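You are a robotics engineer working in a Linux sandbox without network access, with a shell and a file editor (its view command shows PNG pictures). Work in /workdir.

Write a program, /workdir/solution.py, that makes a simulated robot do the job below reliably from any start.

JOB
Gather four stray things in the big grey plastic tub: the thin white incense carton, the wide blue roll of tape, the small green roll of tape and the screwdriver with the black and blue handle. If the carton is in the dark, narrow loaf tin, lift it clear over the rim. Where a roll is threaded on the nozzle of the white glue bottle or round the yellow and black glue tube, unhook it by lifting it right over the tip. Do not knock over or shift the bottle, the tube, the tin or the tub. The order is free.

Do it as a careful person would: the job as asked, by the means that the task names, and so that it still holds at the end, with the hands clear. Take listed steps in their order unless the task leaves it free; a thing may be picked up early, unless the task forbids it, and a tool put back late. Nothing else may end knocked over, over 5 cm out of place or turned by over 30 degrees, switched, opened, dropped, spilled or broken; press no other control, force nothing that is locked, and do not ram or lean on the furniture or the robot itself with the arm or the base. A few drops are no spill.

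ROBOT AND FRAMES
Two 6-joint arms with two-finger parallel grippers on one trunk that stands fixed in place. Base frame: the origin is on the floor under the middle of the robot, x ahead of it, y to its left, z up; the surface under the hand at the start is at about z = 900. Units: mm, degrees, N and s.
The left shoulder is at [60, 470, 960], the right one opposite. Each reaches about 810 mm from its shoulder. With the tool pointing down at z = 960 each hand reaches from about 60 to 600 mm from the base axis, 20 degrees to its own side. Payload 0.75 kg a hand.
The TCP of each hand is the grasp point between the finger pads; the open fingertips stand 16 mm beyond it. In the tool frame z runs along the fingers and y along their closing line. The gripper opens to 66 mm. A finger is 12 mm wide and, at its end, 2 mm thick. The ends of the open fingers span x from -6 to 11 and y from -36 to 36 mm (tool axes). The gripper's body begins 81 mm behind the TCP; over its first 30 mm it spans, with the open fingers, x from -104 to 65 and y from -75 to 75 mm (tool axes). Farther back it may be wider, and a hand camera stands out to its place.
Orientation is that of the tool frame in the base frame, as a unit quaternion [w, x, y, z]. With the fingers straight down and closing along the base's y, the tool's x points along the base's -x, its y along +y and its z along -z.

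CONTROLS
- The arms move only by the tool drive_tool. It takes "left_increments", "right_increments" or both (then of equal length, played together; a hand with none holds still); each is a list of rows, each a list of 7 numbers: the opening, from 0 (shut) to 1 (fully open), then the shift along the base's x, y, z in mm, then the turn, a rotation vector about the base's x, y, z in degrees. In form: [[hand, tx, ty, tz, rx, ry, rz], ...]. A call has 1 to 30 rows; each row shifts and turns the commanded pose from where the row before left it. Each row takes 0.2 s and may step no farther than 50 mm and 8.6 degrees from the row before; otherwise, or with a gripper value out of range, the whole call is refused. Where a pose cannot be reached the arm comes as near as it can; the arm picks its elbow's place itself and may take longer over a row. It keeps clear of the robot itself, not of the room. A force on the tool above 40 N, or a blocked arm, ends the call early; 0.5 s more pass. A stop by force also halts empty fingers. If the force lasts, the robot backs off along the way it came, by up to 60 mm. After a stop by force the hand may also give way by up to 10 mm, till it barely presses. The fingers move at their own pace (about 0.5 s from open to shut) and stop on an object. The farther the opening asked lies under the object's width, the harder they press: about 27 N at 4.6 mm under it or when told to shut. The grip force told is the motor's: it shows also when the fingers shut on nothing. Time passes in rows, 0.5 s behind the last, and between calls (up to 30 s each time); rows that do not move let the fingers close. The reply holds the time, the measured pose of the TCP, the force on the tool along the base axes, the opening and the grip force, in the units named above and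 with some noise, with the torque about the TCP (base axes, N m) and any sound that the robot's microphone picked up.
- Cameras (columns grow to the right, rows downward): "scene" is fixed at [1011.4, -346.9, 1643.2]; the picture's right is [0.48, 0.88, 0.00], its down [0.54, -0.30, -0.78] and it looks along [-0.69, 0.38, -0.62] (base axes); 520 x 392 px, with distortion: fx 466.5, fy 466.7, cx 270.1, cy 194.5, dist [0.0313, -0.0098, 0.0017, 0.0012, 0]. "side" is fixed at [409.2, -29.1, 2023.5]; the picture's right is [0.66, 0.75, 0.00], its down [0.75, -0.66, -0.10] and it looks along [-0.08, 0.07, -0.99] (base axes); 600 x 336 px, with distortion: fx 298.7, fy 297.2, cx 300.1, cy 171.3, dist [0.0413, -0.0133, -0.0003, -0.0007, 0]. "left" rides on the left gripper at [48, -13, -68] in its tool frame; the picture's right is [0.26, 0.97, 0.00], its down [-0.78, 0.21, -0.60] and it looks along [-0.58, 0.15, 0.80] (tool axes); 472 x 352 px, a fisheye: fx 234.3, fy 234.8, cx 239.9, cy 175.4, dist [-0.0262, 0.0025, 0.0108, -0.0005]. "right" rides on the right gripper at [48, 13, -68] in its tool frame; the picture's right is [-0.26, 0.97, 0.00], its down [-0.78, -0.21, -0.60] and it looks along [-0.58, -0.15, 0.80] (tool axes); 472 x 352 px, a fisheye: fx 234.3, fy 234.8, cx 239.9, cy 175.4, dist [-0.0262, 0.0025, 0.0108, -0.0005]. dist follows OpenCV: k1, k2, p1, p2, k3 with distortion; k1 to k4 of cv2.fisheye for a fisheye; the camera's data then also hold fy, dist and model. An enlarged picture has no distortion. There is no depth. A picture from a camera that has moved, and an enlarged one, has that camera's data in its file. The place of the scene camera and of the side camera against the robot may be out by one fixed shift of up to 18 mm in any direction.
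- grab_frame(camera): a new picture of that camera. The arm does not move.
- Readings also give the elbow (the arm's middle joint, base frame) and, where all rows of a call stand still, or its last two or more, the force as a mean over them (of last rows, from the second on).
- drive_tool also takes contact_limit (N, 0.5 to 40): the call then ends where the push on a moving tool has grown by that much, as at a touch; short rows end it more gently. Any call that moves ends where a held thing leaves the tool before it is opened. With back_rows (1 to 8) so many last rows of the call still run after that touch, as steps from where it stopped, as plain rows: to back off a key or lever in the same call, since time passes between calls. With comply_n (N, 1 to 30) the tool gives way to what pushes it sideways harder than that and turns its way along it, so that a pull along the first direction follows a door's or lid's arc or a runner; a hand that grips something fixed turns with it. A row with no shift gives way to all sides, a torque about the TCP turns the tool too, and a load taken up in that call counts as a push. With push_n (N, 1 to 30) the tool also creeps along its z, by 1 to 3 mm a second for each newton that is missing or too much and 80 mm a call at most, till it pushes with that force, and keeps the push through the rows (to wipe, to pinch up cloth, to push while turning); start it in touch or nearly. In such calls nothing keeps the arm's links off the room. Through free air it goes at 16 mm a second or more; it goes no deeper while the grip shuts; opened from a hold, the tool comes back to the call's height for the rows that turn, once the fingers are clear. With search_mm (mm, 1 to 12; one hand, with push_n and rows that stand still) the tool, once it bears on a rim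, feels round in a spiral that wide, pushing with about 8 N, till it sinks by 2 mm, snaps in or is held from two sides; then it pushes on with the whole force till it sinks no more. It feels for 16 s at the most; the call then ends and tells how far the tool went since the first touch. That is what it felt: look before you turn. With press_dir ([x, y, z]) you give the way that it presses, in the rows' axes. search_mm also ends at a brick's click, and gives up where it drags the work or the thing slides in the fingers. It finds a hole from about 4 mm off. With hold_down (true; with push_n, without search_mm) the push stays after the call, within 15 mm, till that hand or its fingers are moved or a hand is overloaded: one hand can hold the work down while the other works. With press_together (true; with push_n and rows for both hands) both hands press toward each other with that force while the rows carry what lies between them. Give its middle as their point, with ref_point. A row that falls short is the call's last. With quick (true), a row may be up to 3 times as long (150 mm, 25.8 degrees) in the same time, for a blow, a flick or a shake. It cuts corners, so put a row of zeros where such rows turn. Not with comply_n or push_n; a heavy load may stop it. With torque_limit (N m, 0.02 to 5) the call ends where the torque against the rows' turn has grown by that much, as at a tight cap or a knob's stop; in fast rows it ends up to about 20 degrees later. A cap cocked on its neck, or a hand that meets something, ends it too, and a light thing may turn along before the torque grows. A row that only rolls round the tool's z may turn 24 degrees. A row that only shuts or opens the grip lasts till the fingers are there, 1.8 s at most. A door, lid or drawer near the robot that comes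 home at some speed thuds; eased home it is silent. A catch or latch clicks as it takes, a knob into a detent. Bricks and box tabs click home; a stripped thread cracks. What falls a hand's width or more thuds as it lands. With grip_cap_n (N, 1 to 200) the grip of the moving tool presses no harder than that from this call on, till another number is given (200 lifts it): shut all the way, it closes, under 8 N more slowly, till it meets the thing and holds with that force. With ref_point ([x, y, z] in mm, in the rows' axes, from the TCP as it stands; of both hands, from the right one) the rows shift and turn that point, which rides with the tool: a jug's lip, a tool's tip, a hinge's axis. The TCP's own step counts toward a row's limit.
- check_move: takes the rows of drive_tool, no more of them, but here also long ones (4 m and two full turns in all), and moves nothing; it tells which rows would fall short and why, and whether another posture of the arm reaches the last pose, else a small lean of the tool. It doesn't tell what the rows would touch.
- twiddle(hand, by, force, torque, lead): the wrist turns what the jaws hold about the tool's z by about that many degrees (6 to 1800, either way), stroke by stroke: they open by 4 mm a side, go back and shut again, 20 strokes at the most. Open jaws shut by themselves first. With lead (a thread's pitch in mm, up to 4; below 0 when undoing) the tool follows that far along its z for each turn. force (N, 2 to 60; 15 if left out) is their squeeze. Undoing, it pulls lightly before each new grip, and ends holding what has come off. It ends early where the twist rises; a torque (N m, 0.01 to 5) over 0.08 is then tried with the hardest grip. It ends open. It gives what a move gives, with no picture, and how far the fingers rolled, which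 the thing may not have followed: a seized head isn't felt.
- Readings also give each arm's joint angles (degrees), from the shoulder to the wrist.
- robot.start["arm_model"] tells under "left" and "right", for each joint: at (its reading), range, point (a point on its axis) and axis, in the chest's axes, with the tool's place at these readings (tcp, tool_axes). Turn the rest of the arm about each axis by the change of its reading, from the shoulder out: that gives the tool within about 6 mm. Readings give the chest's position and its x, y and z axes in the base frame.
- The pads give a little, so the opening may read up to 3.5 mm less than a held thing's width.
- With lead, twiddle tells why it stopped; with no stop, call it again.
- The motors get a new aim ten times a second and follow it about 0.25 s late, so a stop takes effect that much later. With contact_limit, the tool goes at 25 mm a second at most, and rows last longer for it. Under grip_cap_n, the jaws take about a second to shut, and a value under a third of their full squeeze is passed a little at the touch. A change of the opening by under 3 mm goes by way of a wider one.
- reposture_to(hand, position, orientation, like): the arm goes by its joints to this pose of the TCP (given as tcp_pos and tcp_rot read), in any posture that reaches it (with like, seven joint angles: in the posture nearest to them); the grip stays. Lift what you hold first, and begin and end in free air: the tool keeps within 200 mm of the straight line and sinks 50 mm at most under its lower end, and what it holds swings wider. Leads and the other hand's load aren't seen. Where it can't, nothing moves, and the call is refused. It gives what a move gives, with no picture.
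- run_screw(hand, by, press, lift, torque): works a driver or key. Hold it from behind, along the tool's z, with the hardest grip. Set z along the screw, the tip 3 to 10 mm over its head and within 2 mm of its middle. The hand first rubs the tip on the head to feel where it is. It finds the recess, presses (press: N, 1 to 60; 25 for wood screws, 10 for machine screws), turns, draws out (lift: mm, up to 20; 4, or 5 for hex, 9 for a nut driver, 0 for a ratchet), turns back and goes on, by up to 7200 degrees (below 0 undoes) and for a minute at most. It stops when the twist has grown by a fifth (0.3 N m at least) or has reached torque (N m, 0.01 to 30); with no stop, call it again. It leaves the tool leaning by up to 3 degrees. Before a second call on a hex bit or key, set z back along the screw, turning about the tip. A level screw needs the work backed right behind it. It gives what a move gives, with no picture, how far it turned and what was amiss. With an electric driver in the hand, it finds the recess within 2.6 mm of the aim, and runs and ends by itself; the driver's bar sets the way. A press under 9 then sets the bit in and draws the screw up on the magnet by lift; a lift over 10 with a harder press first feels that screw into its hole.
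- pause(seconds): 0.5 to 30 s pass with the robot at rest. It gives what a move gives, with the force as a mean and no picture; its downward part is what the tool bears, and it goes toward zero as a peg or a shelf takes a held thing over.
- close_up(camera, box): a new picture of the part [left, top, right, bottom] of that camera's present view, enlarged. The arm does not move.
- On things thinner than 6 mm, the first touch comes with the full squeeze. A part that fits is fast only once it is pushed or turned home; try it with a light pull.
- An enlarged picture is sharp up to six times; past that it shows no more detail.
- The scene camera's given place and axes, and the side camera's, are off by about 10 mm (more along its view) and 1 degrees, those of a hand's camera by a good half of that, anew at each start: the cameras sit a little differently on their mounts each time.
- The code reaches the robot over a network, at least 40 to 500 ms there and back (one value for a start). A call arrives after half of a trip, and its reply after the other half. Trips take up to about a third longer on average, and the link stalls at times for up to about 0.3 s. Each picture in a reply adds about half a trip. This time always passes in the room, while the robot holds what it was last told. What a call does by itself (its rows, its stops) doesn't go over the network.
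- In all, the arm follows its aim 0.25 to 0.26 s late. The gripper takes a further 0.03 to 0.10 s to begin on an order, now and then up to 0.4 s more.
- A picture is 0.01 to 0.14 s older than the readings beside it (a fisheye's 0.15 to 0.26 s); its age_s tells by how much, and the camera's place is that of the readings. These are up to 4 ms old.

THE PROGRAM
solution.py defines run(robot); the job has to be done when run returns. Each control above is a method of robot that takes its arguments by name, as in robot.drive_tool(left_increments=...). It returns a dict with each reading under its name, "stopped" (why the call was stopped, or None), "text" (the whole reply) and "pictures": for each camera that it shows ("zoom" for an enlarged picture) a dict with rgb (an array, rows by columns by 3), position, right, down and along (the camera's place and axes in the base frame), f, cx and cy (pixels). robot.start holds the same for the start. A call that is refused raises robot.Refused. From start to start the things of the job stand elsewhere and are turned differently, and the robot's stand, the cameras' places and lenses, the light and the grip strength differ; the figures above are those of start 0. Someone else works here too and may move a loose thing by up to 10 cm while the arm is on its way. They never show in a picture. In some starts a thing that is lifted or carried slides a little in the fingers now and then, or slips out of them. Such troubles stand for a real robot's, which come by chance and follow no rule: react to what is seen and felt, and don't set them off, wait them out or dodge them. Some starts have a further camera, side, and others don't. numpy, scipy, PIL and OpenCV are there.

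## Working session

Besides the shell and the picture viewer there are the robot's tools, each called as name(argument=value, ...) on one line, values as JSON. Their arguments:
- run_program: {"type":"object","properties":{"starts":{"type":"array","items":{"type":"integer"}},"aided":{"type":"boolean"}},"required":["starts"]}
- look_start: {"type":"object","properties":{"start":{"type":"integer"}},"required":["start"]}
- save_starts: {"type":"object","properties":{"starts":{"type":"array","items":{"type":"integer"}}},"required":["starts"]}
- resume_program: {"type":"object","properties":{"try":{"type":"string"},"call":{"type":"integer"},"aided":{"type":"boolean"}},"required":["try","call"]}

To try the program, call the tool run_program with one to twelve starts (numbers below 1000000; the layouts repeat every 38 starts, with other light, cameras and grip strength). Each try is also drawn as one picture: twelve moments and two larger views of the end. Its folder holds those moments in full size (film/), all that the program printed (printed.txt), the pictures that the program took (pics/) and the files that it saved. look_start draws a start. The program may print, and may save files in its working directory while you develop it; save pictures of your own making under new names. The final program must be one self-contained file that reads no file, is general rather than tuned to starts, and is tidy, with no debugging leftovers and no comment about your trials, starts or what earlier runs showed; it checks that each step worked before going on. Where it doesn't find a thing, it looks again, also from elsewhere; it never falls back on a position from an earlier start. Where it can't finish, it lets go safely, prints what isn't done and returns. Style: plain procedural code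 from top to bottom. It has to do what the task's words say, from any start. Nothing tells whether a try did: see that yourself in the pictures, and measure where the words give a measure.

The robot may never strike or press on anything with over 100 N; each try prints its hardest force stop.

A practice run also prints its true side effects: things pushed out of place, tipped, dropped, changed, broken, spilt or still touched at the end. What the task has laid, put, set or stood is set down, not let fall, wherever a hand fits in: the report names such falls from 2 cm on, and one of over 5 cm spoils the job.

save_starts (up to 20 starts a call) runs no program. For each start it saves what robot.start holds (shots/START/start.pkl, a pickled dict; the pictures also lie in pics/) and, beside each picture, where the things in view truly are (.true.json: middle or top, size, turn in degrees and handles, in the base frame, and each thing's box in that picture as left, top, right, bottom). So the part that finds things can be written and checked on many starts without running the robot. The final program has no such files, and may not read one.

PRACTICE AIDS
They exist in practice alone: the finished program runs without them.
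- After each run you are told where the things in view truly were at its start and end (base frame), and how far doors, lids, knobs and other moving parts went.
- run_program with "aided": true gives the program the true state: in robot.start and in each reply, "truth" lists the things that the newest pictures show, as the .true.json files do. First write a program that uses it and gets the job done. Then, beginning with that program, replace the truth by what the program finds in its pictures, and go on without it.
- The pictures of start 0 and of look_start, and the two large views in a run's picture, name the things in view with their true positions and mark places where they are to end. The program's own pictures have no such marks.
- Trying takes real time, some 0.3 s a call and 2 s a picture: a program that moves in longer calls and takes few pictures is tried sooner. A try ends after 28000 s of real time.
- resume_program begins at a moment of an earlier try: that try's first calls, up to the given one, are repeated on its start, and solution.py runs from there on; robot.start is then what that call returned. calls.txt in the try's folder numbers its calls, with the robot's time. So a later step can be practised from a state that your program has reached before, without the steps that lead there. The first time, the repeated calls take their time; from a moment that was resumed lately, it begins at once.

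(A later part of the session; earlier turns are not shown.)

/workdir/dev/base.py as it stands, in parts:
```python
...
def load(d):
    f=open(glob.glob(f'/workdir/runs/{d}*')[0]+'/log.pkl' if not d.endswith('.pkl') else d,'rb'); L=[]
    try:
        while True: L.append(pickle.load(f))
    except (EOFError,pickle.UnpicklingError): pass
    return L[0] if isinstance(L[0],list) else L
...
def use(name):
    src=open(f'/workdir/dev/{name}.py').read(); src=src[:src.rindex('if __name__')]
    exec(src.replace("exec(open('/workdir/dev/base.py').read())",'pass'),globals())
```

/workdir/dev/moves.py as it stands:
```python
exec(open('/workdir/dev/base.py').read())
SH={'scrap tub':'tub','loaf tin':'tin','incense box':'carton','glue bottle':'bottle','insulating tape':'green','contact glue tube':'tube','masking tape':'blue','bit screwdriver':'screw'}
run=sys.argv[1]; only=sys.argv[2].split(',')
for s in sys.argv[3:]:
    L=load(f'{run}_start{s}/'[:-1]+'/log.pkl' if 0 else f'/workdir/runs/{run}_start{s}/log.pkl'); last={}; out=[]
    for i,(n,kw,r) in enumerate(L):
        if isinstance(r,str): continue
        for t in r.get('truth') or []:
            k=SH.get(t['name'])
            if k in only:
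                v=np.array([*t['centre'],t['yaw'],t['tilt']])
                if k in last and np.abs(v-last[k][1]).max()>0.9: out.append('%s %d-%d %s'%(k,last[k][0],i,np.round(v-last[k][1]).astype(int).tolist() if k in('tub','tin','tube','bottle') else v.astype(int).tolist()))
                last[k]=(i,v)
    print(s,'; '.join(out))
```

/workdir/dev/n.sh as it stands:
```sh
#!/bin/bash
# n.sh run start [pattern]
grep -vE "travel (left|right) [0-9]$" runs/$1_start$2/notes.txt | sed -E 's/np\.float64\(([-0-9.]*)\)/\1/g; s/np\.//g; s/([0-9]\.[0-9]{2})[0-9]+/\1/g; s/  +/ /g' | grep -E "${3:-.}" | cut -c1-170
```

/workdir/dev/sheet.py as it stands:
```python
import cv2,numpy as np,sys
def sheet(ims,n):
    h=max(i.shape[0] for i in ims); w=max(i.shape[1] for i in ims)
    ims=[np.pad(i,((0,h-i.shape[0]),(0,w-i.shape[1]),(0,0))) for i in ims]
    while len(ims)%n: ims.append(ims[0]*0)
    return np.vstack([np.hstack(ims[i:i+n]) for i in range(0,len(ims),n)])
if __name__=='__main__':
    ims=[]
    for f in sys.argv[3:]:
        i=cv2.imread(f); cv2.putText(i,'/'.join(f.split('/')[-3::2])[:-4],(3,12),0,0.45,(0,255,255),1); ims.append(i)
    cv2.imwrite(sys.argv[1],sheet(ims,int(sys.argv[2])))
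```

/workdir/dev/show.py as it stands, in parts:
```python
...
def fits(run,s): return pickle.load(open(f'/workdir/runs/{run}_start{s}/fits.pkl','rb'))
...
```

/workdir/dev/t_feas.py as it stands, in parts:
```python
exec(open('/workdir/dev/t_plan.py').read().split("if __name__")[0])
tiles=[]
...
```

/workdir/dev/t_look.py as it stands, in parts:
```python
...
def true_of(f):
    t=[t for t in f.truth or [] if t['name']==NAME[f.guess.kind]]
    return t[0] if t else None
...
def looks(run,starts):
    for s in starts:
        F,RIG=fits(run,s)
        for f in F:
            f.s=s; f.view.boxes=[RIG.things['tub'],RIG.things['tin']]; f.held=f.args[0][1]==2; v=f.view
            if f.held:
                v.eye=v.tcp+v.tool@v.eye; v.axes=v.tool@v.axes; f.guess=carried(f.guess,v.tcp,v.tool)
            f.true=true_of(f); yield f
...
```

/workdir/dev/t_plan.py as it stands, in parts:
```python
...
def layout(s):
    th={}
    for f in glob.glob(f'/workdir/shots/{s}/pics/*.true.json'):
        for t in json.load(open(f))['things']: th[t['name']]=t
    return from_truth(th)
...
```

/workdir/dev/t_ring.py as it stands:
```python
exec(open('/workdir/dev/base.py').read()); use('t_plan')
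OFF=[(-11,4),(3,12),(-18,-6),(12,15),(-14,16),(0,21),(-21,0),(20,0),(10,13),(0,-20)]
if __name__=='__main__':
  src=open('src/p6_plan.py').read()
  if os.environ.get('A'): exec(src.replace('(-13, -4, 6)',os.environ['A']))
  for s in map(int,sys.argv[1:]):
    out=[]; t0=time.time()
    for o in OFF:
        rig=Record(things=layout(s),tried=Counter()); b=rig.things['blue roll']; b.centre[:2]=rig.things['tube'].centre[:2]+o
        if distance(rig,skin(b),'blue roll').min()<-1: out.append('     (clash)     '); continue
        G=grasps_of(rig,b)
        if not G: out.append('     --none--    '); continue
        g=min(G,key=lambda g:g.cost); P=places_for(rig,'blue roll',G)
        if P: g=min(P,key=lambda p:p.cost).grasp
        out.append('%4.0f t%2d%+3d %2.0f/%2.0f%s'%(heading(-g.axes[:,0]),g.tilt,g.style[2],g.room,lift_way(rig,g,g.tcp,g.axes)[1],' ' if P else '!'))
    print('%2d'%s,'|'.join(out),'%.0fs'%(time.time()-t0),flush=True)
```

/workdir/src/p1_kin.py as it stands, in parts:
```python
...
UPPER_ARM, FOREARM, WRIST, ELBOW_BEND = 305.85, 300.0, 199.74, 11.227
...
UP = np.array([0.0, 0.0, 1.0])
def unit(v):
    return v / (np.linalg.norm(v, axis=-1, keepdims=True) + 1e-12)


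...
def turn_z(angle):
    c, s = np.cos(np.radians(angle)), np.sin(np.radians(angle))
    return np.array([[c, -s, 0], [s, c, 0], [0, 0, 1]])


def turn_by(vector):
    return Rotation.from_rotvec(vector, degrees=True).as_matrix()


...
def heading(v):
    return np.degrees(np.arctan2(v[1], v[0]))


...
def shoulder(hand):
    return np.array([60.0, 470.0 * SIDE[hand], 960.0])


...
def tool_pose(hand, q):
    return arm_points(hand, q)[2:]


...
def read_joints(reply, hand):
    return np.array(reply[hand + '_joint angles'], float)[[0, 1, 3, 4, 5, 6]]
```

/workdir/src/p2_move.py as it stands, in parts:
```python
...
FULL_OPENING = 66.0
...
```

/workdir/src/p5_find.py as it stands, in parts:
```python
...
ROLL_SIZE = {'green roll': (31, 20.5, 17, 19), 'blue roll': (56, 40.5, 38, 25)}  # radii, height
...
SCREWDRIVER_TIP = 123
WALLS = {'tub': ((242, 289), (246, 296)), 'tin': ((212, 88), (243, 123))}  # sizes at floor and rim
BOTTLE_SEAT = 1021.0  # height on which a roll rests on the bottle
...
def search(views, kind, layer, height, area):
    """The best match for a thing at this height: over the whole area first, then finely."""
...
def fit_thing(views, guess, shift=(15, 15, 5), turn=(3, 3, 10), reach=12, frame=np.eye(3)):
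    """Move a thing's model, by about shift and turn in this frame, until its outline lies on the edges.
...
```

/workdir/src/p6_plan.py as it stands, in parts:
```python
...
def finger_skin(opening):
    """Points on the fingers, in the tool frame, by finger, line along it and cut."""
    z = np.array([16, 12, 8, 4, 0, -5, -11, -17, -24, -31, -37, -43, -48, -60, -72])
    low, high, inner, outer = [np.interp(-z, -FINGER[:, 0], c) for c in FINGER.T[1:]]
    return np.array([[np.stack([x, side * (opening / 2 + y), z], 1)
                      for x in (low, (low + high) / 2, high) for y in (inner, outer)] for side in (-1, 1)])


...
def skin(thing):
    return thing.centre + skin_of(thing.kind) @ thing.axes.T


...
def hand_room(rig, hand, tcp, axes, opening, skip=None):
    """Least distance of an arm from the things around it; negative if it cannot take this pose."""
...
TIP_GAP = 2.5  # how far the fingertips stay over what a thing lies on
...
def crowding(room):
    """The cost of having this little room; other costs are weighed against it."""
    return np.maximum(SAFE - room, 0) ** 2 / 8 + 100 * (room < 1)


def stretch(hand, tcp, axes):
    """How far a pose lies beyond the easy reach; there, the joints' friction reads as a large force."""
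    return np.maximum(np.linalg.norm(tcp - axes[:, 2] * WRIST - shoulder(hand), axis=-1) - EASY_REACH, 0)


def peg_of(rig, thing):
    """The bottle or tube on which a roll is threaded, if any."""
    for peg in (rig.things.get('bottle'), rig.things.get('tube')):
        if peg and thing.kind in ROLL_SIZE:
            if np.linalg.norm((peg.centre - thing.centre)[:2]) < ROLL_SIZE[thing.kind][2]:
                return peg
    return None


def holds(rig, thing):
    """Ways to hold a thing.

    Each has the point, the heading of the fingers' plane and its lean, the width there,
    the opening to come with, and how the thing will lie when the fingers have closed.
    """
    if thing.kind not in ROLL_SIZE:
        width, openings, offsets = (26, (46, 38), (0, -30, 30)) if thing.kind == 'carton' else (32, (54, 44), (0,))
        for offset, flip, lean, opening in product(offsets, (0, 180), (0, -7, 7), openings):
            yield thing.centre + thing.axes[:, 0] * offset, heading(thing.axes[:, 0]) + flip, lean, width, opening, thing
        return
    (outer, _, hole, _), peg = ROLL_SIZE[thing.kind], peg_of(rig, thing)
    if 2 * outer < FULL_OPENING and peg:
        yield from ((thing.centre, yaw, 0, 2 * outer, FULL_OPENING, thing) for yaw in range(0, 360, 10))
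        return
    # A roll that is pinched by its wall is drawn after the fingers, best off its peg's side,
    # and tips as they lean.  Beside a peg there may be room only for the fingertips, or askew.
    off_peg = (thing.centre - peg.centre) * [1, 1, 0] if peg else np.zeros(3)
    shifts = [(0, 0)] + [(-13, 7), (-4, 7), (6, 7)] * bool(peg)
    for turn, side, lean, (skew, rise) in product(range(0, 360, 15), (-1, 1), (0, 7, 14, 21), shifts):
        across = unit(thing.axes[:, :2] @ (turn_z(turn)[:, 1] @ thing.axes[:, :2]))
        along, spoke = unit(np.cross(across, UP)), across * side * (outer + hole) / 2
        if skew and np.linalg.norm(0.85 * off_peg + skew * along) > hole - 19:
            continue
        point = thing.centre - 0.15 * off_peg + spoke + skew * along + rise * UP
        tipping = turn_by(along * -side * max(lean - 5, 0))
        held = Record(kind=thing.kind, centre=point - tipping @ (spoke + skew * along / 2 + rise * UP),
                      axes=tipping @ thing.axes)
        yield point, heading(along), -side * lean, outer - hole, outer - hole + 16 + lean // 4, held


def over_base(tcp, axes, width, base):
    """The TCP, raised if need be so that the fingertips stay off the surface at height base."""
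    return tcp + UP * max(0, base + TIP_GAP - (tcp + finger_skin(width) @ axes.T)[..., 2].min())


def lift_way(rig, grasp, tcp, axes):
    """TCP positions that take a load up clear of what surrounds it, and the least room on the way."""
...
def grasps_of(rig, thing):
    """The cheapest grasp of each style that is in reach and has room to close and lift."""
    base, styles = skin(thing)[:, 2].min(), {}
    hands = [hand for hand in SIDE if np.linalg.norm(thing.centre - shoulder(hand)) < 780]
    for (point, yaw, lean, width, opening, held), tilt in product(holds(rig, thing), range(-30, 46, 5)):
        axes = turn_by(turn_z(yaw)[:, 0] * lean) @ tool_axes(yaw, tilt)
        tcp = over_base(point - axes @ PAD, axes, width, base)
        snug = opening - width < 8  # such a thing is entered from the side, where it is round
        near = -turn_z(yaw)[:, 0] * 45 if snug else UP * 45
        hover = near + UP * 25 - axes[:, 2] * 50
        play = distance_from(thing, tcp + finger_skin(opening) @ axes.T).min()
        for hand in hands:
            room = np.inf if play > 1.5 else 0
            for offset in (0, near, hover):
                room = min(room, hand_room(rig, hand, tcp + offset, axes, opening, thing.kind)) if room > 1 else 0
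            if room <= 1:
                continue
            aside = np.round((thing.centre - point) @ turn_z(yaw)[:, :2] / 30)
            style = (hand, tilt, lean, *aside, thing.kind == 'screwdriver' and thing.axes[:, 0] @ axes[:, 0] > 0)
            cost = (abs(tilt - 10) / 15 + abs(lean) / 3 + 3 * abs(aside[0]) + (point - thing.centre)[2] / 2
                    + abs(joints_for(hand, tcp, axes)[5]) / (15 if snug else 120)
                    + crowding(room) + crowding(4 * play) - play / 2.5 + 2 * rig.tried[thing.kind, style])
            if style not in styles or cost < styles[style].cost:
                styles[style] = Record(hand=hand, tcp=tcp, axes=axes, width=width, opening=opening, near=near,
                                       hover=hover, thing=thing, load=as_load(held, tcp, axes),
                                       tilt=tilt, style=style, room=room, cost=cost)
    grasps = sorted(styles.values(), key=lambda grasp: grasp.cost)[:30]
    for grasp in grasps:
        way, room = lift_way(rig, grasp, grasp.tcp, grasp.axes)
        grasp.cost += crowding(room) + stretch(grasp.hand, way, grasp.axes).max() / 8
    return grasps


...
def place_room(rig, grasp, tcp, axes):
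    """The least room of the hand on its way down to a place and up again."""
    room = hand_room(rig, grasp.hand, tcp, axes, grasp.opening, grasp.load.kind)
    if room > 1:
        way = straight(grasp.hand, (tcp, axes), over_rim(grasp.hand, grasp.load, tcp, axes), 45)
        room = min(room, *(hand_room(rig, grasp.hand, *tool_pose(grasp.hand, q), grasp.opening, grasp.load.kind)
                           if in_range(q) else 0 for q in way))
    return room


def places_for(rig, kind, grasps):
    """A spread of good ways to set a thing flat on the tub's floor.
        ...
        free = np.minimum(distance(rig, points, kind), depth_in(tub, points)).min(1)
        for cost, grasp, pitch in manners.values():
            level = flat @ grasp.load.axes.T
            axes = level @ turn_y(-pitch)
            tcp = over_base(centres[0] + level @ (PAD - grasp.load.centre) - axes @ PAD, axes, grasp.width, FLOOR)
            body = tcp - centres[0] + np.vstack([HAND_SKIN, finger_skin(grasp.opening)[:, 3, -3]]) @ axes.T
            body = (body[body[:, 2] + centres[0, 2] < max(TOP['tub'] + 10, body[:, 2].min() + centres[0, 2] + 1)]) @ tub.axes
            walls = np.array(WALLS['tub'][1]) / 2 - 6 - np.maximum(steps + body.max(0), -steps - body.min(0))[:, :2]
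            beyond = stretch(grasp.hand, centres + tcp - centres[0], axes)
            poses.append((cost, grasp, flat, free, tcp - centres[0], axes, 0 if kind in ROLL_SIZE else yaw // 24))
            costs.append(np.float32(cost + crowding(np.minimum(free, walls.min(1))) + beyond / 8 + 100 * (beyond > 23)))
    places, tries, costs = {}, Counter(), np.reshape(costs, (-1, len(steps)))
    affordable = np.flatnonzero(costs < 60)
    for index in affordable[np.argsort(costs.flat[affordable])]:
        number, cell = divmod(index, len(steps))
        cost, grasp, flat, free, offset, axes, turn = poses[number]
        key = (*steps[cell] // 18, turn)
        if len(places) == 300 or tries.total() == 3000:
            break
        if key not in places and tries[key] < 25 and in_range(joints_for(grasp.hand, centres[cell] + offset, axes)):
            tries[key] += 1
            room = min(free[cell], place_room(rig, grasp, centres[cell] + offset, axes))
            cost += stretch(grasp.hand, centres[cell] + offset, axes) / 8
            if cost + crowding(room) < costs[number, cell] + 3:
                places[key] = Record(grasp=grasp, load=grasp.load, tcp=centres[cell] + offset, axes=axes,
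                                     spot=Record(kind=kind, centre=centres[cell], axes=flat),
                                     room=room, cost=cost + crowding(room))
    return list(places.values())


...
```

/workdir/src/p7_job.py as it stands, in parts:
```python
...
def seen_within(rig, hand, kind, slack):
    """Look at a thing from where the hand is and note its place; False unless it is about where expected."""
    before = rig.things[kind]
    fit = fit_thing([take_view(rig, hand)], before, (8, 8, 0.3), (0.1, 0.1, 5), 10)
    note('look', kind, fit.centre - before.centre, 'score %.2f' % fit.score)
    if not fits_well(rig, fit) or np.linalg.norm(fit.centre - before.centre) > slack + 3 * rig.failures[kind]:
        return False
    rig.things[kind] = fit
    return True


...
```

View /workdir/view/a.png

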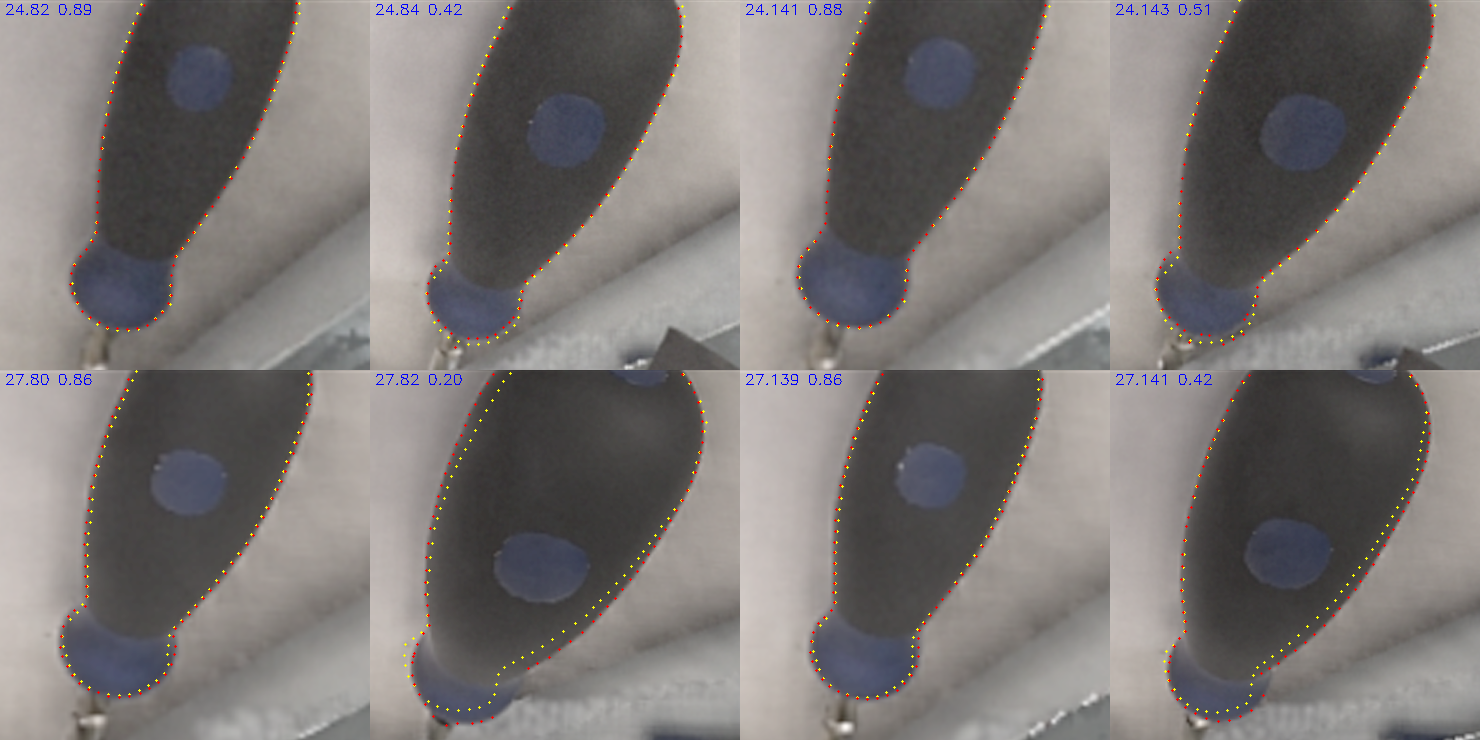

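```bash
cd /workdir && cat >> dev/t_look.py <<'E'
E
python - <<'E'
f='/workdir/dev/t_look.py'; s=open(f).read()
s=s.replace("S10=[","""def all_looks():
    yield from looks('010',S10)
    for p in sorted(glob.glob('/workdir/runs/01[1-9]_start*/fits.pkl')):
        run,s=p.split('/')[-2].split('_start')
        for f in fits(run,s)[0]: f.s=int(run[1:])*100+int(s); f.true=true_of(f); yield f
S10=[""",1)
open(f,'w').write(s)
E
cat > /tmp/a.py <<'E'
exec(open('/workdir/dev/base.py').read()); use('t_look')
A=list(all_looks()); R={}
for h,n,g in zip(A,A[1:],A[2:]):
    if not h.held and not n.held and g.held and h.s==g.s and h.guess.kind==g.guess.kind:
        v=g.view; k=g.guess.kind; z0=h.guess.centre[2]
        tg=fit_thing([v],g.guess,(5,1.5,5),(3,12,2),10,v.tool)
        if tg.score<0.5: continue
        a=fit_thing([h.view],h.guess,(8,8,0.3),(0.1,0.1,5),10); a=fit_thing([n.view],a,(8,8,0.3),(0.1,0.1,5),10)
        b1=fit_thing([h.view],h.guess,(8,8,2),(0.1,0.1,5),10); b=fit_thing([n.view],b1,(8,8,2),(0.1,0.1,5),10)
        R.setdefault(k,[]).append((tg.centre[2]-z0,b1.centre[2]-z0,b.centre[2]-z0,a.score,b.score,*((a.centre-tg.centre)@v.tool),*((b.centre-tg.centre)@v.tool)))
for k,r in R.items():
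    r=np.array(r); print(k,len(r),'mean dz hand/hover/near',r[:,:3].mean(0),'sd',r[:,:3].std(0),'corr %.2f'%np.corrcoef(r[:,0],r[:,2])[0,1],'score min',r[:,3:5].min(0),'med',np.median(r[:,3:5],0))
    print('   miss fixed',r[:,5:8].mean(0),r[:,5:8].std(0),' free',r[:,8:].mean(0),r[:,8:].std(0))
    print('   ',' '.join('%.0f/%.0f'%(x[0],x[2]) for x in r))
E
python /tmp/a.py
```

```text
blue roll 23 mean dz hand/hover/near [1.08 0.02 0.17] sd [0.96 0.45 0.46] corr 0.33 score min [0.36 0.42] med [0.56 0.56]
   miss fixed [-0.14 -0.56  1.34] [1.81 1.7  1.73]  free [-0.14 -0.56  1.14] [1.8  1.74 1.61]
    -0/-0 1/1 1/-1 -0/-0 0/0 1/0 1/0 1/1 2/0 4/1 2/-0 0/-0 1/0 2/0 0/1 2/1 1/-1 1/0 2/0 0/-0 2/-0 2/0 -0/-0
screwdriver 23 mean dz hand/hover/near [ 0.35 -0.24 -0.07] sd [1.28 0.5  1.04] corr 0.90 score min [0.42 0.64] med [0.89 0.89]
   miss fixed [ 0.14 -0.12  0.38] [0.47 0.9  1.44]  free [ 0.23 -0.09  0.39] [0.38 0.93 0.57]
    0/-0 -0/0 0/-1 0/-0 2/1 1/-0 0/-1 0/1 3/2 -1/-1 -0/0 -0/-1 -1/-1 0/-1 -0/-0 0/-0 0/-1 2/1 -1/-1 0/0 -2/-2 0/-0 3/3
carton 21 mean dz hand/hover/near [-1.96  0.25  0.17] sd [1.18 0.17 0.57] corr 0.55 score min [0.84 0.84] med [0.9 0.9]
   miss fixed [ 0.06 -0.51 -2.04] [0.96 0.83 1.17]  free [ 0.22 -0.53 -2.25] [0.86 0.85 0.93]
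    -2/-0 -3/0 -1/1 -1/0 -3/-0 -3/-0 -3/-0 -1/0 -0/1 -1/0 -2/0 -2/-0 -3/-0 -3/-0 -2/1 -5/1 -0/1 -2/-1 -1/1 -3/-1 -1/0
green roll 24 mean dz hand/hover/near [-0.27 -0.79 -0.8 ] sd [0.36 0.37 0.37] corr 0.37 score min [0.54 0.54] med [0.66 0.66]
   miss fixed [ 0.36 -0.13 -0.16] [0.57 0.56 0.34]  free [-0.2  -0.2   0.72] [0.6  0.57 0.57]
    -0/-1 0/-1 -1/-0 -0/-0 -1/-1 -1/-1 -0/-1 -0/-1 0/-1 -0/-1 -0/-1 -1/-1 -0/-1 0/-0 -0/-0 0/-1 0/-0 -1/-1 -0/-1 -0/-1 0/-0 0/-0 -1/-1 -0/-1
```

```bash
cd /workdir && sed -i 's/fit_thing(\[take_view(rig, hand)\], before, (8, 8, 0.3)/fit_thing([take_view(rig, hand)], before, (8, 8, 2)/' src/p7_job.py && cat > /tmp/a.py <<'E'
exec(open('/workdir/dev/base.py').read())
for run,s,rng in (('013',26,range(102,112)),('013',19,range(183,190))):
    L=load(f'/workdir/runs/{run}_start{s}/log.pkl')
    for i in rng:
        n,kw,r=L[i]
        if n!='drive_tool': continue
        q=read_joints(r,'left'); tcp,axes=tool_pose('left',q); T={t['name']:t for t in r.get('truth') or []}
        print(i,len(kw['left_increments']),np.round(np.sum(kw['left_increments'],0)[1:4]),tcp.round(),'w%.0f'%np.linalg.norm(tcp-axes[:,2]*WRIST-shoulder('left')),q.round(1),r['left_force'],T.get('bit screwdriver',{}).get('centre'),(r['stopped'] or '')[60:330])
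E
python /tmp/a.py
```

```text
102 4 [ -0.   0. -20.] [376. -91. 964.] w586 [ 49.7  49.5  40.8  40.3  70.6 -62.9] [-23.3, 27.3, -5.7] [364.0, -130.0, 955.0] 
103 7 [ -1.  -1. -19.] [375. -92. 943.] w589 [ 49.8  52.7  38.   39.7  72.7 -60.9] [-23.5, 28.5, -4.5] [363.0, -131.0, 934.0] 
104 7 [  1.   0. -18.] [376. -93. 931.] w594 [ 50.   55.8  33.7  38.4  75.  -58.3] [-24.0, 28.0, -1.9] [364.0, -132.0, 921.0] 
105 2 [0. 0. 0.] [376. -93. 930.] w594 [ 50.   55.8  34.   38.4  74.8 -58.5] [15.3, -17.7, 3.5] [369.0, -134.0, 919.0] 
106 9 [ 2.  3. 91.] [379. -93. 941.] w593 [ 49.7  54.3  35.2  39.   73.6 -59.5] [-23.3, 28.0, -4.4] [369.0, -134.0, 919.0] ts limit at 40 N (the readings are from after the stop); the commanded pose is now the measured one
107 10 [-3.  3. 87.] [376. -94. 946.] w592 [ 50.   53.6  35.5  38.8  73.7 -59.6] [-18.2, 21.9, -4.6] [369.0, -134.0, 919.0] ts limit at 40 N (the readings are from after the stop); the commanded pose is now the measured one
108 10 [-0.  3. 82.] [378. -94. 957.] w591 [ 49.8  52.3  36.3  39.3  73.  -59.8] [-23.7, 28.0, -5.6] [369.0, -134.0, 919.0] ts limit at 40 N (the readings are from after the stop); the commanded pose is now the measured one
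109 9 [-2.  3. 71.] [ 377.  -94. 1003.] w582 [ 49.5  45.3  43.3  42.8  67.5 -65.8] [25.1, -28.7, 4.3] [369.0, -134.0, 919.0] 
111 6 [-3.  3. 42.] [ 377.  -92. 1043.] w577 [ 49.   40.5  46.8  46.1  64.4 -70.2] [23.4, -26.1, 5.3] [369.0, -134.0, 919.0] 
183 7 [ -0.   0. -19.] [410.  26. 942.] w590 [ 56.   48.4  37.2 -12.1  94.1  91. ] [-20.2, 28.6, -8.7] [376.0, -94.0, 918.0] 
184 8 [  0.  -0. -18.] [409.  27. 926.] w593 [ 56.   51.2  35.1 -12.1  95.8  90.8] [-18.7, 28.2, -3.7] [376.0, -94.0, 918.0] 
185 2 [0. 0. 0.] [409.  27. 924.] w593 [ 56.   51.5  34.9 -12.   96.   90.8] [-18.6, 27.9, -4.9] [376.0, -94.0, 918.0] 
186 9 [-3.  2. 83.] [409.  27. 933.] w591 [ 56.   49.6  36.8 -12.1  94.6  91.1] [-20.1, 28.1, -6.6] [376.0, -94.0, 918.0] ts limit at 40 N (the readings are from after the stop); the commanded pose is now the measured one
187 9 [-1.  1. 83.] [410.  25. 995.] w582 [ 56.2  39.7  43.7 -12.7  88.1  92. ] [20.5, -29.5, 8.8] [376.0, -94.0, 918.0] 
189 6 [-0.  3. 46.] [ 411.   26. 1041.] w576 [ 56.2  33.2  47.3 -13.   83.6  93.1] [18.6, -27.9, 10.4] [376.0, -94.0, 918.0] 
```

```bash
cd /workdir && python - <<'E'
f='src/p6_plan.py'; s=open(f).read()
old=s[s.index("def holds(rig, thing):"):s.index("def over_base(")]
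new='''def holds(rig, thing):
    """Ways to hold a thing.

    Each gives the point, the heading of the fingers' plane and its lean, the width there,
    the opening to come with, and the way from the point to the thing's middle once it is held.
    """
    if thing.kind not in ROLL_SIZE:
        width, openings, offsets = (26, (46, 38, 32), (0, -30, 30)) if thing.kind == 'carton' else (32, (54, 44, 38), (0,))
        for offset, flip, lean, opening in product(offsets, (0, 180), (0, -7, 7, -14, 14), openings):
            aside = thing.axes[:, 0] * offset
            yield thing.centre + aside, heading(thing.axes[:, 0]) + flip, lean, width, opening, -aside
        return
    (outer, _, hole, _), peg = ROLL_SIZE[thing.kind], peg_of(rig, thing)
    if 2 * outer < FULL_OPENING and peg:
        yield from ((thing.centre, yaw, 0, 2 * outer, FULL_OPENING, np.zeros(3)) for yaw in range(0, 360, 10))
        return
    # A roll that is pinched by its wall is drawn after the fingers, best off its peg's side.
    # Beside a peg there may be room for the fingertips only, or askew to the wall.
    off_peg = (thing.centre - peg.centre) * [1, 1, 0] if peg else np.zeros(3)
    shifts = [(0, 0)] + [(-13, 7), (-4, 7), (6, 7)] * bool(peg)
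    for turn, side, lean, (skew, rise) in product(range(0, 360, 15), (-1, 1), (0, 7, 14, 21), shifts):
        across = unit(thing.axes[:, :2] @ (turn_z(turn)[:, 1] @ thing.axes[:, :2]))
        along, spoke = unit(np.cross(across, UP)), across * side * (outer + hole) / 2 + rise * UP
        if not skew or np.linalg.norm(0.85 * off_peg + skew * along) < hole - 19:
            yield (thing.centre - 0.15 * off_peg + spoke + skew * along, heading(along), -side * lean,
                   outer - hole, outer - hole + 16 + lean // 4, -spoke - skew * along / 2)


'''
s=s.replace(old,new)
s=s.replace("opening, held), tilt in product(holds","opening, inward), tilt in product(holds")
s=s.replace('''            if style not in styles or cost < styles[style].cost:
''','''            if style not in styles or cost < styles[style].cost:
                tipping = turn_by(turn_z(yaw)[:, 0] * (lean - np.clip(lean, -7, 7)))  # it turns with the fingers
                held = Record(kind=thing.kind, centre=point + tipping @ inward, axes=tipping @ thing.axes)
''')
s=s.replace('''    """The cheapest grasp of each style that is in reach and has room to close and lift."""
    base, styles = skin(thing)[:, 2].min(), {}
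''','''    """The cheapest grasp of each style that is in reach and has room to close and lift.

    After each failure with that thing, a millimetre less of room will do.
    """
    base, slack, styles = skin(thing)[:, 2].min(), rig.failures[thing.kind], {}
''')
s=s.replace('''                room = min(room, hand_room(rig, hand, tcp + offset, axes, opening, thing.kind)) if room > 1 else 0
''','''                if room > 1:
                    room = min(room, hand_room(rig, hand, tcp + offset, axes, opening, thing.kind) + slack)
''')
s=s.replace("grasp.cost += crowding(room) + stretch(grasp.hand, way, grasp.axes).max() / 8","grasp.cost += crowding(room + slack) + strain(grasp.hand, way, grasp.axes).max()")
s=s.replace('''def peg_of(''','''def strain(hand, tcp, axes):
    """The cost of reaching this far."""
    beyond = stretch(hand, tcp, axes)
    return beyond ** 2 / 40 + 100 * (beyond > 23)


def peg_of(''')
s=s.replace('''            beyond = stretch(grasp.hand, centres + tcp - centres[0], axes)
''','')
s=s.replace("+ beyond / 8 + 100 * (beyond > 23)))","\n                                    + strain(grasp.hand, centres + tcp - centres[0], axes)))").replace("walls.min(1))) \n","walls.min(1)))\n")
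s=s.replace("cost += stretch(grasp.hand, centres[cell] + offset, axes) / 8","cost += strain(grasp.hand, centres[cell] + offset, axes)")
s=s.replace("costs < 60","costs < 90")
open(f,'w').write(s)
f='src/p5_find.py'; s=open(f).read()
s=s.replace("'tin': ((212, 88), (243, 123))","'tin': ((216, 96), (243, 123))")
open(f,'w').write(s)
for f in ('dev/t_plan.py','dev/t_ring.py'):
    s=open(f).read(); s=s.replace("tried=Counter())","tried=Counter(),failures=Counter())"); open(f,'w').write(s)
E
cat > dev/t_wall.py <<'E'
exec(open('/workdir/dev/base.py').read()); use('t_plan')
if __name__=='__main__':
  for s in map(int,sys.argv[1:]):
    out=[]; t0=time.time()
    for x,y,a in [(-6,-24,-2),(-3,-27,-4),(-16,-30,0),(-16,30,0),(5,21,3),(-10,27,0),(18,15,0),(-16,-33,0)]:
        for fails in (1,2,3,4):
            rig=Record(things=layout(s),tried=Counter(),failures=Counter(carton=fails)); b,t=rig.things['carton'],rig.things['tin']; b.centre[:2]=t.centre[:2]+(t.axes@[x,y,0])[:2]; b.axes=t.axes@turn_z(a)
            G=grasps_of(rig,b); P=places_for(rig,'carton',G) if G else []
            if P: break
        if not P: out.append('    --none--     '); continue
        g=min(P,key=lambda p:p.cost).grasp
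        out.append('f%d t%2d%+3d o%d %2.0f/%2.0f'%(fails,g.tilt,g.style[2],g.opening,g.room-fails,lift_way(rig,g,g.tcp,g.axes)[1]))
    print('%2d'%s,'|'.join(out),'%.0fs'%(time.time()-t0),flush=True)
E
export OMP_NUM_THREADS=1 OPENBLAS_NUM_THREADS=1
(timeout 560 python dev/t_wall.py 26 3 11 > /tmp/r8.txt 2>&1 &  timeout 560 python dev/t_wall.py 9 17 23 > /tmp/r17.txt 2>&1; wait); cat /tmp/r8.txt /tmp/r17.txt
```

```text
26 f1 t10-14 o38  1/18|f2 t15-14 o38 -1/18|f4 t15 +0 o46 -3/15|f4 t25 +7 o46 -3/18|f1 t15 +7 o38  1/18|f4 t25 +0 o46 -3/16|f1 t15 +7 o38  4/18|f4 t25 +7 o38 -2/13 30s
 3 f1 t 5-14 o38  1/18|f2 t10-14 o38 -1/18|f4 t10 +0 o46 -3/16|f4 t10 +0 o46 -3/16|f1 t 5+14 o38  5/18|f4 t10 +0 o46 -3/18|f1 t 0 +7 o38  6/18|f4 t 5 +0 o46 -3/16 32s
11 f2 t10+14 o38 -1/18|f3 t10+14 o38 -1/18|f4 t30 +7 o46 -3/17|f4 t30 -7 o46 -3/17|f1 t20-14 o38  0/18|f4 t35 -7 o46 -3/18|f1 t15 -7 o38  4/18|f4 t25 -7 o38 -2/13 27s
 9 f1 t10-14 o38  1/18|f2 t15-14 o38 -1/18|f4 t15 +0 o46 -3/15|f4 t25 +7 o46 -3/18|f1 t15 +7 o38  1/18|f4 t25 +0 o46 -3/16|f1 t15 +7 o38  4/18|f4 t25 +7 o38 -2/13 29s
17 f1 t 5-14 o38  1/18|f2 t10-14 o38 -1/18|f4 t10 +0 o46 -3/16|f4 t10 +0 o46 -3/16|f1 t 5+14 o38  5/18|f4 t10 +0 o46 -3/18|f1 t 0 +7 o38  6/18|f4 t10 +0 o46 -3/14 31s
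23 f1 t-5+14 o38  1/18|f2 t15-14 o38 -1/18|f4 t15 +0 o46 -3/15|f4 t15 +0 o46 -3/15|f1 t-5-14 o38  5/18|f4 t20 +0 o46 -3/17|f1 t15 +7 o38  4/18|f4 t20 +7 o38 -2/13 31s
```

```bash
cd /workdir && python - <<'E'
f='src/p6_plan.py'; s=open(f).read()
s=s.replace('''    return tcp + UP * max(0, base + TIP_GAP - (tcp + finger_skin(width) @ axes.T)[..., 2].min())
''','''    rise = UP - axes[:, 1] * axes[2, 1]  # between the fingers
    return tcp + rise / rise[2] * max(0, base + TIP_GAP - (tcp + finger_skin(width) @ axes.T)[..., 2].min())
''')
s=s.replace("After each failure with that thing, a millimetre less of room will do.","After each of the first failures with that thing, a millimetre less of room will do.")
s=s.replace("rig.failures[thing.kind], {}","min(rig.failures[thing.kind], 3), {}")
open(f,'w').write(s)
E
export OMP_NUM_THREADS=1 OPENBLAS_NUM_THREADS=1
(timeout 560 python dev/t_wall.py 26 3 11 > /tmp/r8.txt 2>&1 &  timeout 560 python dev/t_wall.py 9 17 23 > /tmp/r17.txt 2>&1; wait); cat /tmp/r8.txt /tmp/r17.txt
```

```text
26 f1 t10-14 o38  2/18|f1 t10-14 o38  2/18|f2 t10-14 o32 -1/18|f2 t10+14 o32 -1/18|f1 t 5+14 o38  5/18|f1 t 5+14 o32  2/18|f1 t15 +7 o38  5/18|    --none--      21s
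 3 f1 t 5-14 o38  3/18|f1 t10-14 o38  2/18|f2 t 0-14 o32 -1/18|f2 t 0+14 o32 -1/18|f1 t 0+14 o38  6/18|f1 t 0+14 o32  2/18|f1 t 0+14 o46  8/18|    --none--      23s
11 f1 t25+14 o38  0/18|f2 t10+14 o38 -1/18|f2 t10+14 o32 -1/18|f2 t10-14 o32 -1/18|f1 t10+14 o46  2/18|f2 t10-14 o38 -0/18|f1 t15 -7 o38  5/18|    --none--      20s
 9 f1 t-5+14 o38  4/18|f1 t10-14 o38  2/18|f2 t10-14 o32 -1/18|f2 t10+14 o32 -1/18|f1 t 5+14 o38  5/18|f1 t 5+14 o32  2/18|f1 t15 +7 o38  5/18|    --none--      22s
17 f1 t 5-14 o38  3/18|f1 t10-14 o38  2/18|f2 t 0-14 o32 -1/18|f2 t 0+14 o32 -1/18|f1 t 0+14 o38  6/18|f1 t 0+14 o32  2/18|f1 t 0+14 o46  8/18|    --none--      24s
23 f1 t-5+14 o38  4/18|f1 t10-14 o38  2/18|f2 t10-14 o32 -1/18|f2 t10+14 o32 -1/18|f1 t 0-14 o38  7/18|f1 t-5+14 o32  2/18|f1 t15 +7 o38  5/18|    --none--      23s
```

```bash
cd /workdir && bash dev/n.sh 013 26 | sed -n '/plan carton/,/RESULT carton/p' | head -8| cut -c1-120; sed -n 117,124p runs/013_start26/calls.txt; cat src/p*.py dev/proxy.py > solution.py; export OMP_NUM_THREADS=1 OPENBLAS_NUM_THREADS=1; (timeout 570 python dev/t_plan.py view/a.png 0 3 9 11 17 23 26 27 30 > /tmp/a.txt 2>&1 & timeout 570 python dev/fake.py 010_start9 2>&1 | tail -6 > /tmp/b.txt; wait); cat /tmp/a.txt /tmp/b.txt
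```

```text
113 218.5 plan carton ('left', 15, 0, 0.0, 0.0, False) [461.5 -87.5 911. ] 13.7
114 225.0 travel left 0 -32
116 229.1 look carton [ 0.6 -0.1 0. ] score 0.87
118 231.9 look carton [14.3 -0.1 0. ] score 0.00
120 235.8 travel left 0 -30
121 239.9 RESULT carton it is not where it was
117 232.1 s grab_frame
118 233.3 s drive_tool
119 235.8 s drive_tool
120 239.9 s drive_tool
121 240.8 s reposture_to
122 241.8 s reposture_to
123 246.1 s drive_tool
124 246.2 s grab_frame
 0 bl r y  54 t 40> 40 l 7 o35 r13/15/14 n 70 | sc l y  18 t 30> 30 l 0 o54 r39/18/16 n300 | ca l y-177 t 15> 20 l 0 o38 r10/18/ 9 n300 | gr r y  20 t 35> 35 l 0 o66 r10/18/13 n129 18s 
 3 bl r y  39 t 40> 40 l 7 o35 r11/12/17 n 70 | sc l y  15 t 20> 20 l 7 o54 r43/18/13 n300 | ca l y  -0 t  5>  5 l 0 o38 r13/18/11 n300 | gr r y  20 t 45> 45 l 0 o66 r10/18/10 n128 17s 
 9 bl r y 161 t 40> 40 l-14 o37 r13/12/ 5 n 70 | sc l y  18 t 45> 45 l 0 o54 r15/18/11 n159 | ca l y  -0 t 15> 35 l 0 o38 r12/18/13 n185 | gr r y  20 t 35> 40 l 0 o66 r10/18/ 7 n127 15s 
11 bl r y  39 t 40> 40 l 7 o35 r11/12/14 n 70 | sc l y  18 t 45> 50 l 0 o54 r15/18/10 n 51 | ca l y -10 t 20> 40 l 0 o38 r 9/18/-0 n 58 | gr r y  10 t 35> 35 l 0 o66 r10/18/ 9 n129 15s 
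17 bl r y  54 t 40> 40 l 7 o35 r13/13/14 n 70 | sc l y  18 t 25> 25 l 0 o54 r45/18/12 n300 | ca l y  -0 t 10> 10 l 0 o38 r13/18/12 n300 | gr r y  20 t 10> 10 l 0 o66 r10/18/11 n129 19s 
23 bl r y  39 t 40> 40 l 7 o35 r11/12/14 n 70 | sc l y  18 t 30> 30 l 0 o54 r39/18/16 n300 | ca l y  -0 t 15> 20 l 0 o38 r12/18/ 9 n300 | gr r y  10 t 45> 45 l 0 o66 r10/18/ 3 n128 22s 
26 bl r y  54 t 40> 40 l 7 o35 r11/15/14 n 70 | sc l y  13 t 35> 45 l 7 o54 r26/18/13 n115 | ca l y  -0 t 15> 30 l 0 o38 r12/18/11 n167 | gr r y  10 t 45> 45 l 0 o66 r10/18/ 1 n129 20s 
27 bl r y  69 t 40> 40 l 7 o35 r13/16/ 8 n 70 | sc l y  18 t 40> 40 l 0 o54 r23/18/ 3 n159 | ca l y  -0 t 15> 25 l 0 o38 r12/18/ 3 n185 | gr r y  20 t 20> 20 l 0 o66 r10/18/14 n128 21s 
30 bl r y  54 t 40> 40 l 7 o35 r13/15/14 n 70 | sc l y  18 t 30> 30 l 0 o54 r29/18/16 n300 | ca l y  -0 t 15> 20 l 0 o38 r12/18/ 9 n300 | gr r y  20 t 35> 35 l 0 o66 r10/18/10 n129 22s 
210 339.8 real 54 s, cpu 54 s, 292 MB
blue roll: set down in the tub
screwdriver: set down in the tub
carton: set down in the tub
green roll: set down in the tub
All four things are in the tub.
```

resume_program(try="013_start26", call=120, aided=true)

```text
start 26: the program ran to its end; ended at 738 s after 294 calls; force stops 3, the hardest at 40 N; side effects: none; picture: runs/014_start26/film.png
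truly, at the start (base frame, mm): incense box middle [399.0, 145.0, 911.0], turned -90.0 degrees; scrap tub middle [430.0, -100.0, 945.0], turned -90.0 degrees; insulating tape middle [513.0, -387.0, 1030.0], turned 110.0 degrees; masking tape middle [390.0, -357.0, 912.0], turned -90.0 degrees; bit screwdriver middle [622.0, 353.0, 914.0], turned 108.0 degrees; contact glue tube middle [380.0, -340.0, 975.0], turned -90.0 degrees; glue bottle middle [513.0, -387.0, 987.0], turned 110.0 degrees; loaf tin middle [415.0, 145.0, 935.0], turned 0.0 degrees; 13 amp fuse middle [577.0, -212.0, 903.0], turned -10.0 degrees
truly, at the end (base frame, mm): incense box middle [459.0, -66.0, 911.0], turned 41.0 degrees; scrap tub middle [430.0, -100.0, 945.0], turned -90.0 degrees; insulating tape middle [501.0, -20.0, 913.0], turned 138.0 degrees; masking tape middle [436.0, -173.0, 916.0], turned 113.0 degrees; bit screwdriver middle [369.0, -134.0, 919.0], turned -17.0 degrees; contact glue tube middle [380.0, -340.0, 975.0], turned -90.0 degrees; glue bottle middle [513.0, -387.0, 987.0], turned 110.0 degrees; loaf tin middle [415.0, 145.0, 935.0], turned 0.0 degrees; support batten middle [605.0, -680.0, 922.0], turned -90.0 degrees
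truly, parts that move: direction switch slides from -4 (shut) to 4 (open) mm: -0 at the start, -0 to -0 on the way, -0 at the end; driver trigger slides from 0 (shut) to 8 (open) mm: -0 at the start, -0 to -0 on the way, -0 at the end; driver chuck turns from 0 (shut) to 360 (open) degrees: -0 at the start, -0 to -0 on the way, -0 at the end; meter dial turns from 0 (shut) to 165 (open) degrees: 0 at the start, 0 to 0 on the way, 0 at the end; top tool drawer slides from 0 (shut) to 420 (open) mm: 0 at the start, 0 to 0 on the way, 0 at the end; second tool drawer slides from 0 (shut) to 420 (open) mm: 0 at the start, 0 to 0 on the way, 0 at the end
carton: it slipped out of the fingers
carton: it slipped out of the fingers
carton: set down in the tub
green roll: set down in the tub
All four things are in the tub.
```

```bash
cd /workdir; bash dev/n.sh 014 26 | grep -vE "found|lowered" | cut -c1-140 | head -48; python dev/moves.py 014 carton,tin 26 | cut -c1-900
```

```text
 52 300.8 plan carton ('left', 10, 14, 0.0, 0.0, False) [454.5 -68.4 911. ] 12.5
 53 331.7 travel left 0 -33
 55 337.6 look carton [-0.4 -0.1 0.3] score 0.93
 57 340.6 look carton [-0.2 -0.2 -0.1] score 0.94
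 62 348.6 at grasp [ 0.6 -0.3 1.8]
 64 349.9 in hand carton [-0.5 0.6 3.1] [ 4. -1.2 0. ] score 0.81 26.0
 65 356.2 STOPPED stopped in row 27 (left hand): the held thing left the tool; the commanded 
 67 359.4 travel left 0 -32
 68 365.2 RESULT carton it slipped out of the fingers
119 426.0 plan carton ('left', 15, 7, 0.0, 0.0, False) [463. -77. 911.] 10.4
120 456.9 travel left 0 -33
122 462.6 look carton [-0.3 0.2 0.2] score 0.87
124 465.4 look carton [ 0.2 -0.4 0. ] score 0.82
129 474.4 at grasp [0.9 0.2 1.8]
131 475.7 in hand carton [0.8 0.4 1.4] [ 0.3 -1.1 0.6] score 0.96 25.3
132 480.6 STOPPED stopped in row 20 (left hand): the held thing left the tool; the commanded 
134 483.9 travel left 0 -33
135 489.7 RESULT carton it slipped out of the fingers
186 550.7 plan carton ('left', 10, 7, 0.0, 0.0, False) [454.5 -68.4 911. ] 11.2
187 566.3 travel left 0 -33
189 572.0 look carton [0. 0.3 0.2] score 0.92
191 574.8 look carton [ 0.3 -0.2 0.2] score 0.82
196 583.5 at grasp [-0.7 -0.2 -0.7]
198 584.8 in hand carton [ 0.1 -0. 1.2] [ 0.2 -0.6 -0.1] score 0.93 25.5
201 592.7 in hand carton [-0.3 -1. -1.7] [-0.9 1.4 -0.8] score 0.89 25.5
201 592.7 travel left 2 -2
204 601.4 in hand carton [-1. -1.6 -0.8] [-1.2 1.6 -0.7] score 0.42 25.1
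212 615.1 at place [-0.5 -0.8 2. ]
215 619.8 look carton [ 0.9 -1.5 0.2] score 0.77
216 622.8 travel left 0 -33
217 627.7 RESULT carton None
217 627.7 plan green roll ('right', 40, 0, 0.0, 0.0, False) [500.1 -23.9 913.5] 13.8
218 631.3 travel right 0 -33
220 633.8 look green roll [ 1.7 0.2 -1.7] score 0.64
222 636.5 look green roll [ 0.6 -0. -0.1] score 0.67
227 644.9 at grasp [ 1.5 -0.2 2.4]
229 646.2 in hand green roll [ 2.8 0.9 -1.2] [ 0. -0.1 -0.3] score 0.64 59.2
231 651.7 in hand green roll [ 3.4 0.5 -0.8] [-0. 1. 0.2] score 0.97 59.2
231 651.7 travel right 2 -2
233 657.1 in hand green roll [ 3.1 1.1 -1. ] [-0.2 0.5 0.1] score 0.97 59.2
239 667.1 at place [ 0.2 0.6 -0.3]
242 670.7 look green roll [-2.4 -0.8 -0.4] score 0.94
243 672.9 travel right 0 -6
244 677.0 RESULT green roll None
295 737.9 real 871 s, cpu 124 s, 277 MB
26 carton 60-61 [409, 120, 911, -92, 90]; carton 61-62 [409, 121, 911, -92, 90]; carton 63-64 [410, 130, 911, -90, 90]; carton 128-129 [410, 131, 911, -90, 90]; carton 130-131 [412, 134, 911, -90, 90]; carton 195-196 [412, 133, 911, -90, 90]; carton 197-198 [415, 137, 1023, -90, 90]; carton 198-199 [415, 137, 1024, -90, 90]; carton 200-201 [466, -39, 1076, 31, 57]; carton 201-202 [462, -71, 1070, 41, 49]; carton 202-203 [462, -72, 1070, 41, 49]; carton 203-204 [460, -71, 1054, 41, 51]; carton 204-205 [463, -68, 1033, 41, 54]; carton 205-206 [460, -70, 1014, 41, 56]; carton 206-207 [463, -67, 992, 41, 59]; carton 207-208 [459, -69, 972, 41, 62]; carton 208-209 [462, -66, 948, 41, 65]; carton 209-210 [461, -67, 936, 42, 73]; carton 210-211 [458, -66, 914, 41, 89]; carton 211-212 [459, -66, 911, 41, 90]
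```

```bash
cd /workdir && cat > /tmp/a.py <<'E'
exec(open('/workdir/dev/base.py').read())
import re
for run,s,rng in (('014',26,(62,64,129,131,196,198)),('012',25,(143,145))):
    L=load(f'/workdir/runs/{run}_start{s}/log.pkl'); h='left' if s==26 else 'right'
    for i in rng:
        n,kw,r=L[i]
        q=read_joints(r,h); tcp,axes=tool_pose(h,q)
        print(i,len(kw[h+'_increments']),tcp.round(),r[h+'_gripper_width'],r[h+'_grip_force'],r['stopped'],[l for l in r['text'].split('\n') if re.search('sound|heard|thud|click',l)])
L=load('/workdir/runs/014_start26/log.pkl')
tile_=[L[i][2]['pictures']['left']['rgb'] for i in (63,130,197)]
cv2.imwrite('view/a.png',cv2.resize(np.hstack([(255*(t[130:330,130:380]/255)**0.6).astype(np.uint8) for t in tile_]),None,fx=2,fy=2,interpolation=cv2.INTER_CUBIC)[...,::-1])
E
python /tmp/a.py
```

```text
62 2 [405. 126. 929.] 26.0 22.0 None []
64 30 [ 405.  135. 1023.] 0.0 17.4 stopped in row 27 (left hand): the held thing left the tool; the commanded pose is now the measured one []
129 2 [406. 134. 928.] 25.3 21.8 None []
131 30 [408. 139. 994.] 0.0 17.1 stopped in row 20 (left hand): the held thing left the tool; the commanded pose is now the measured one []
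196 2 [408. 136. 927.] 25.5 22.0 None []
198 30 [ 411.  141. 1040.] 25.5 21.7 None []
143 2 [ 551. -270. 1042.] 59.7 32.6 None []
145 23 [ 552. -269. 1092.] 0.0 25.8 stopped in row 16 (right hand): the held thing left the tool; the commanded pose is now the measured one []
```

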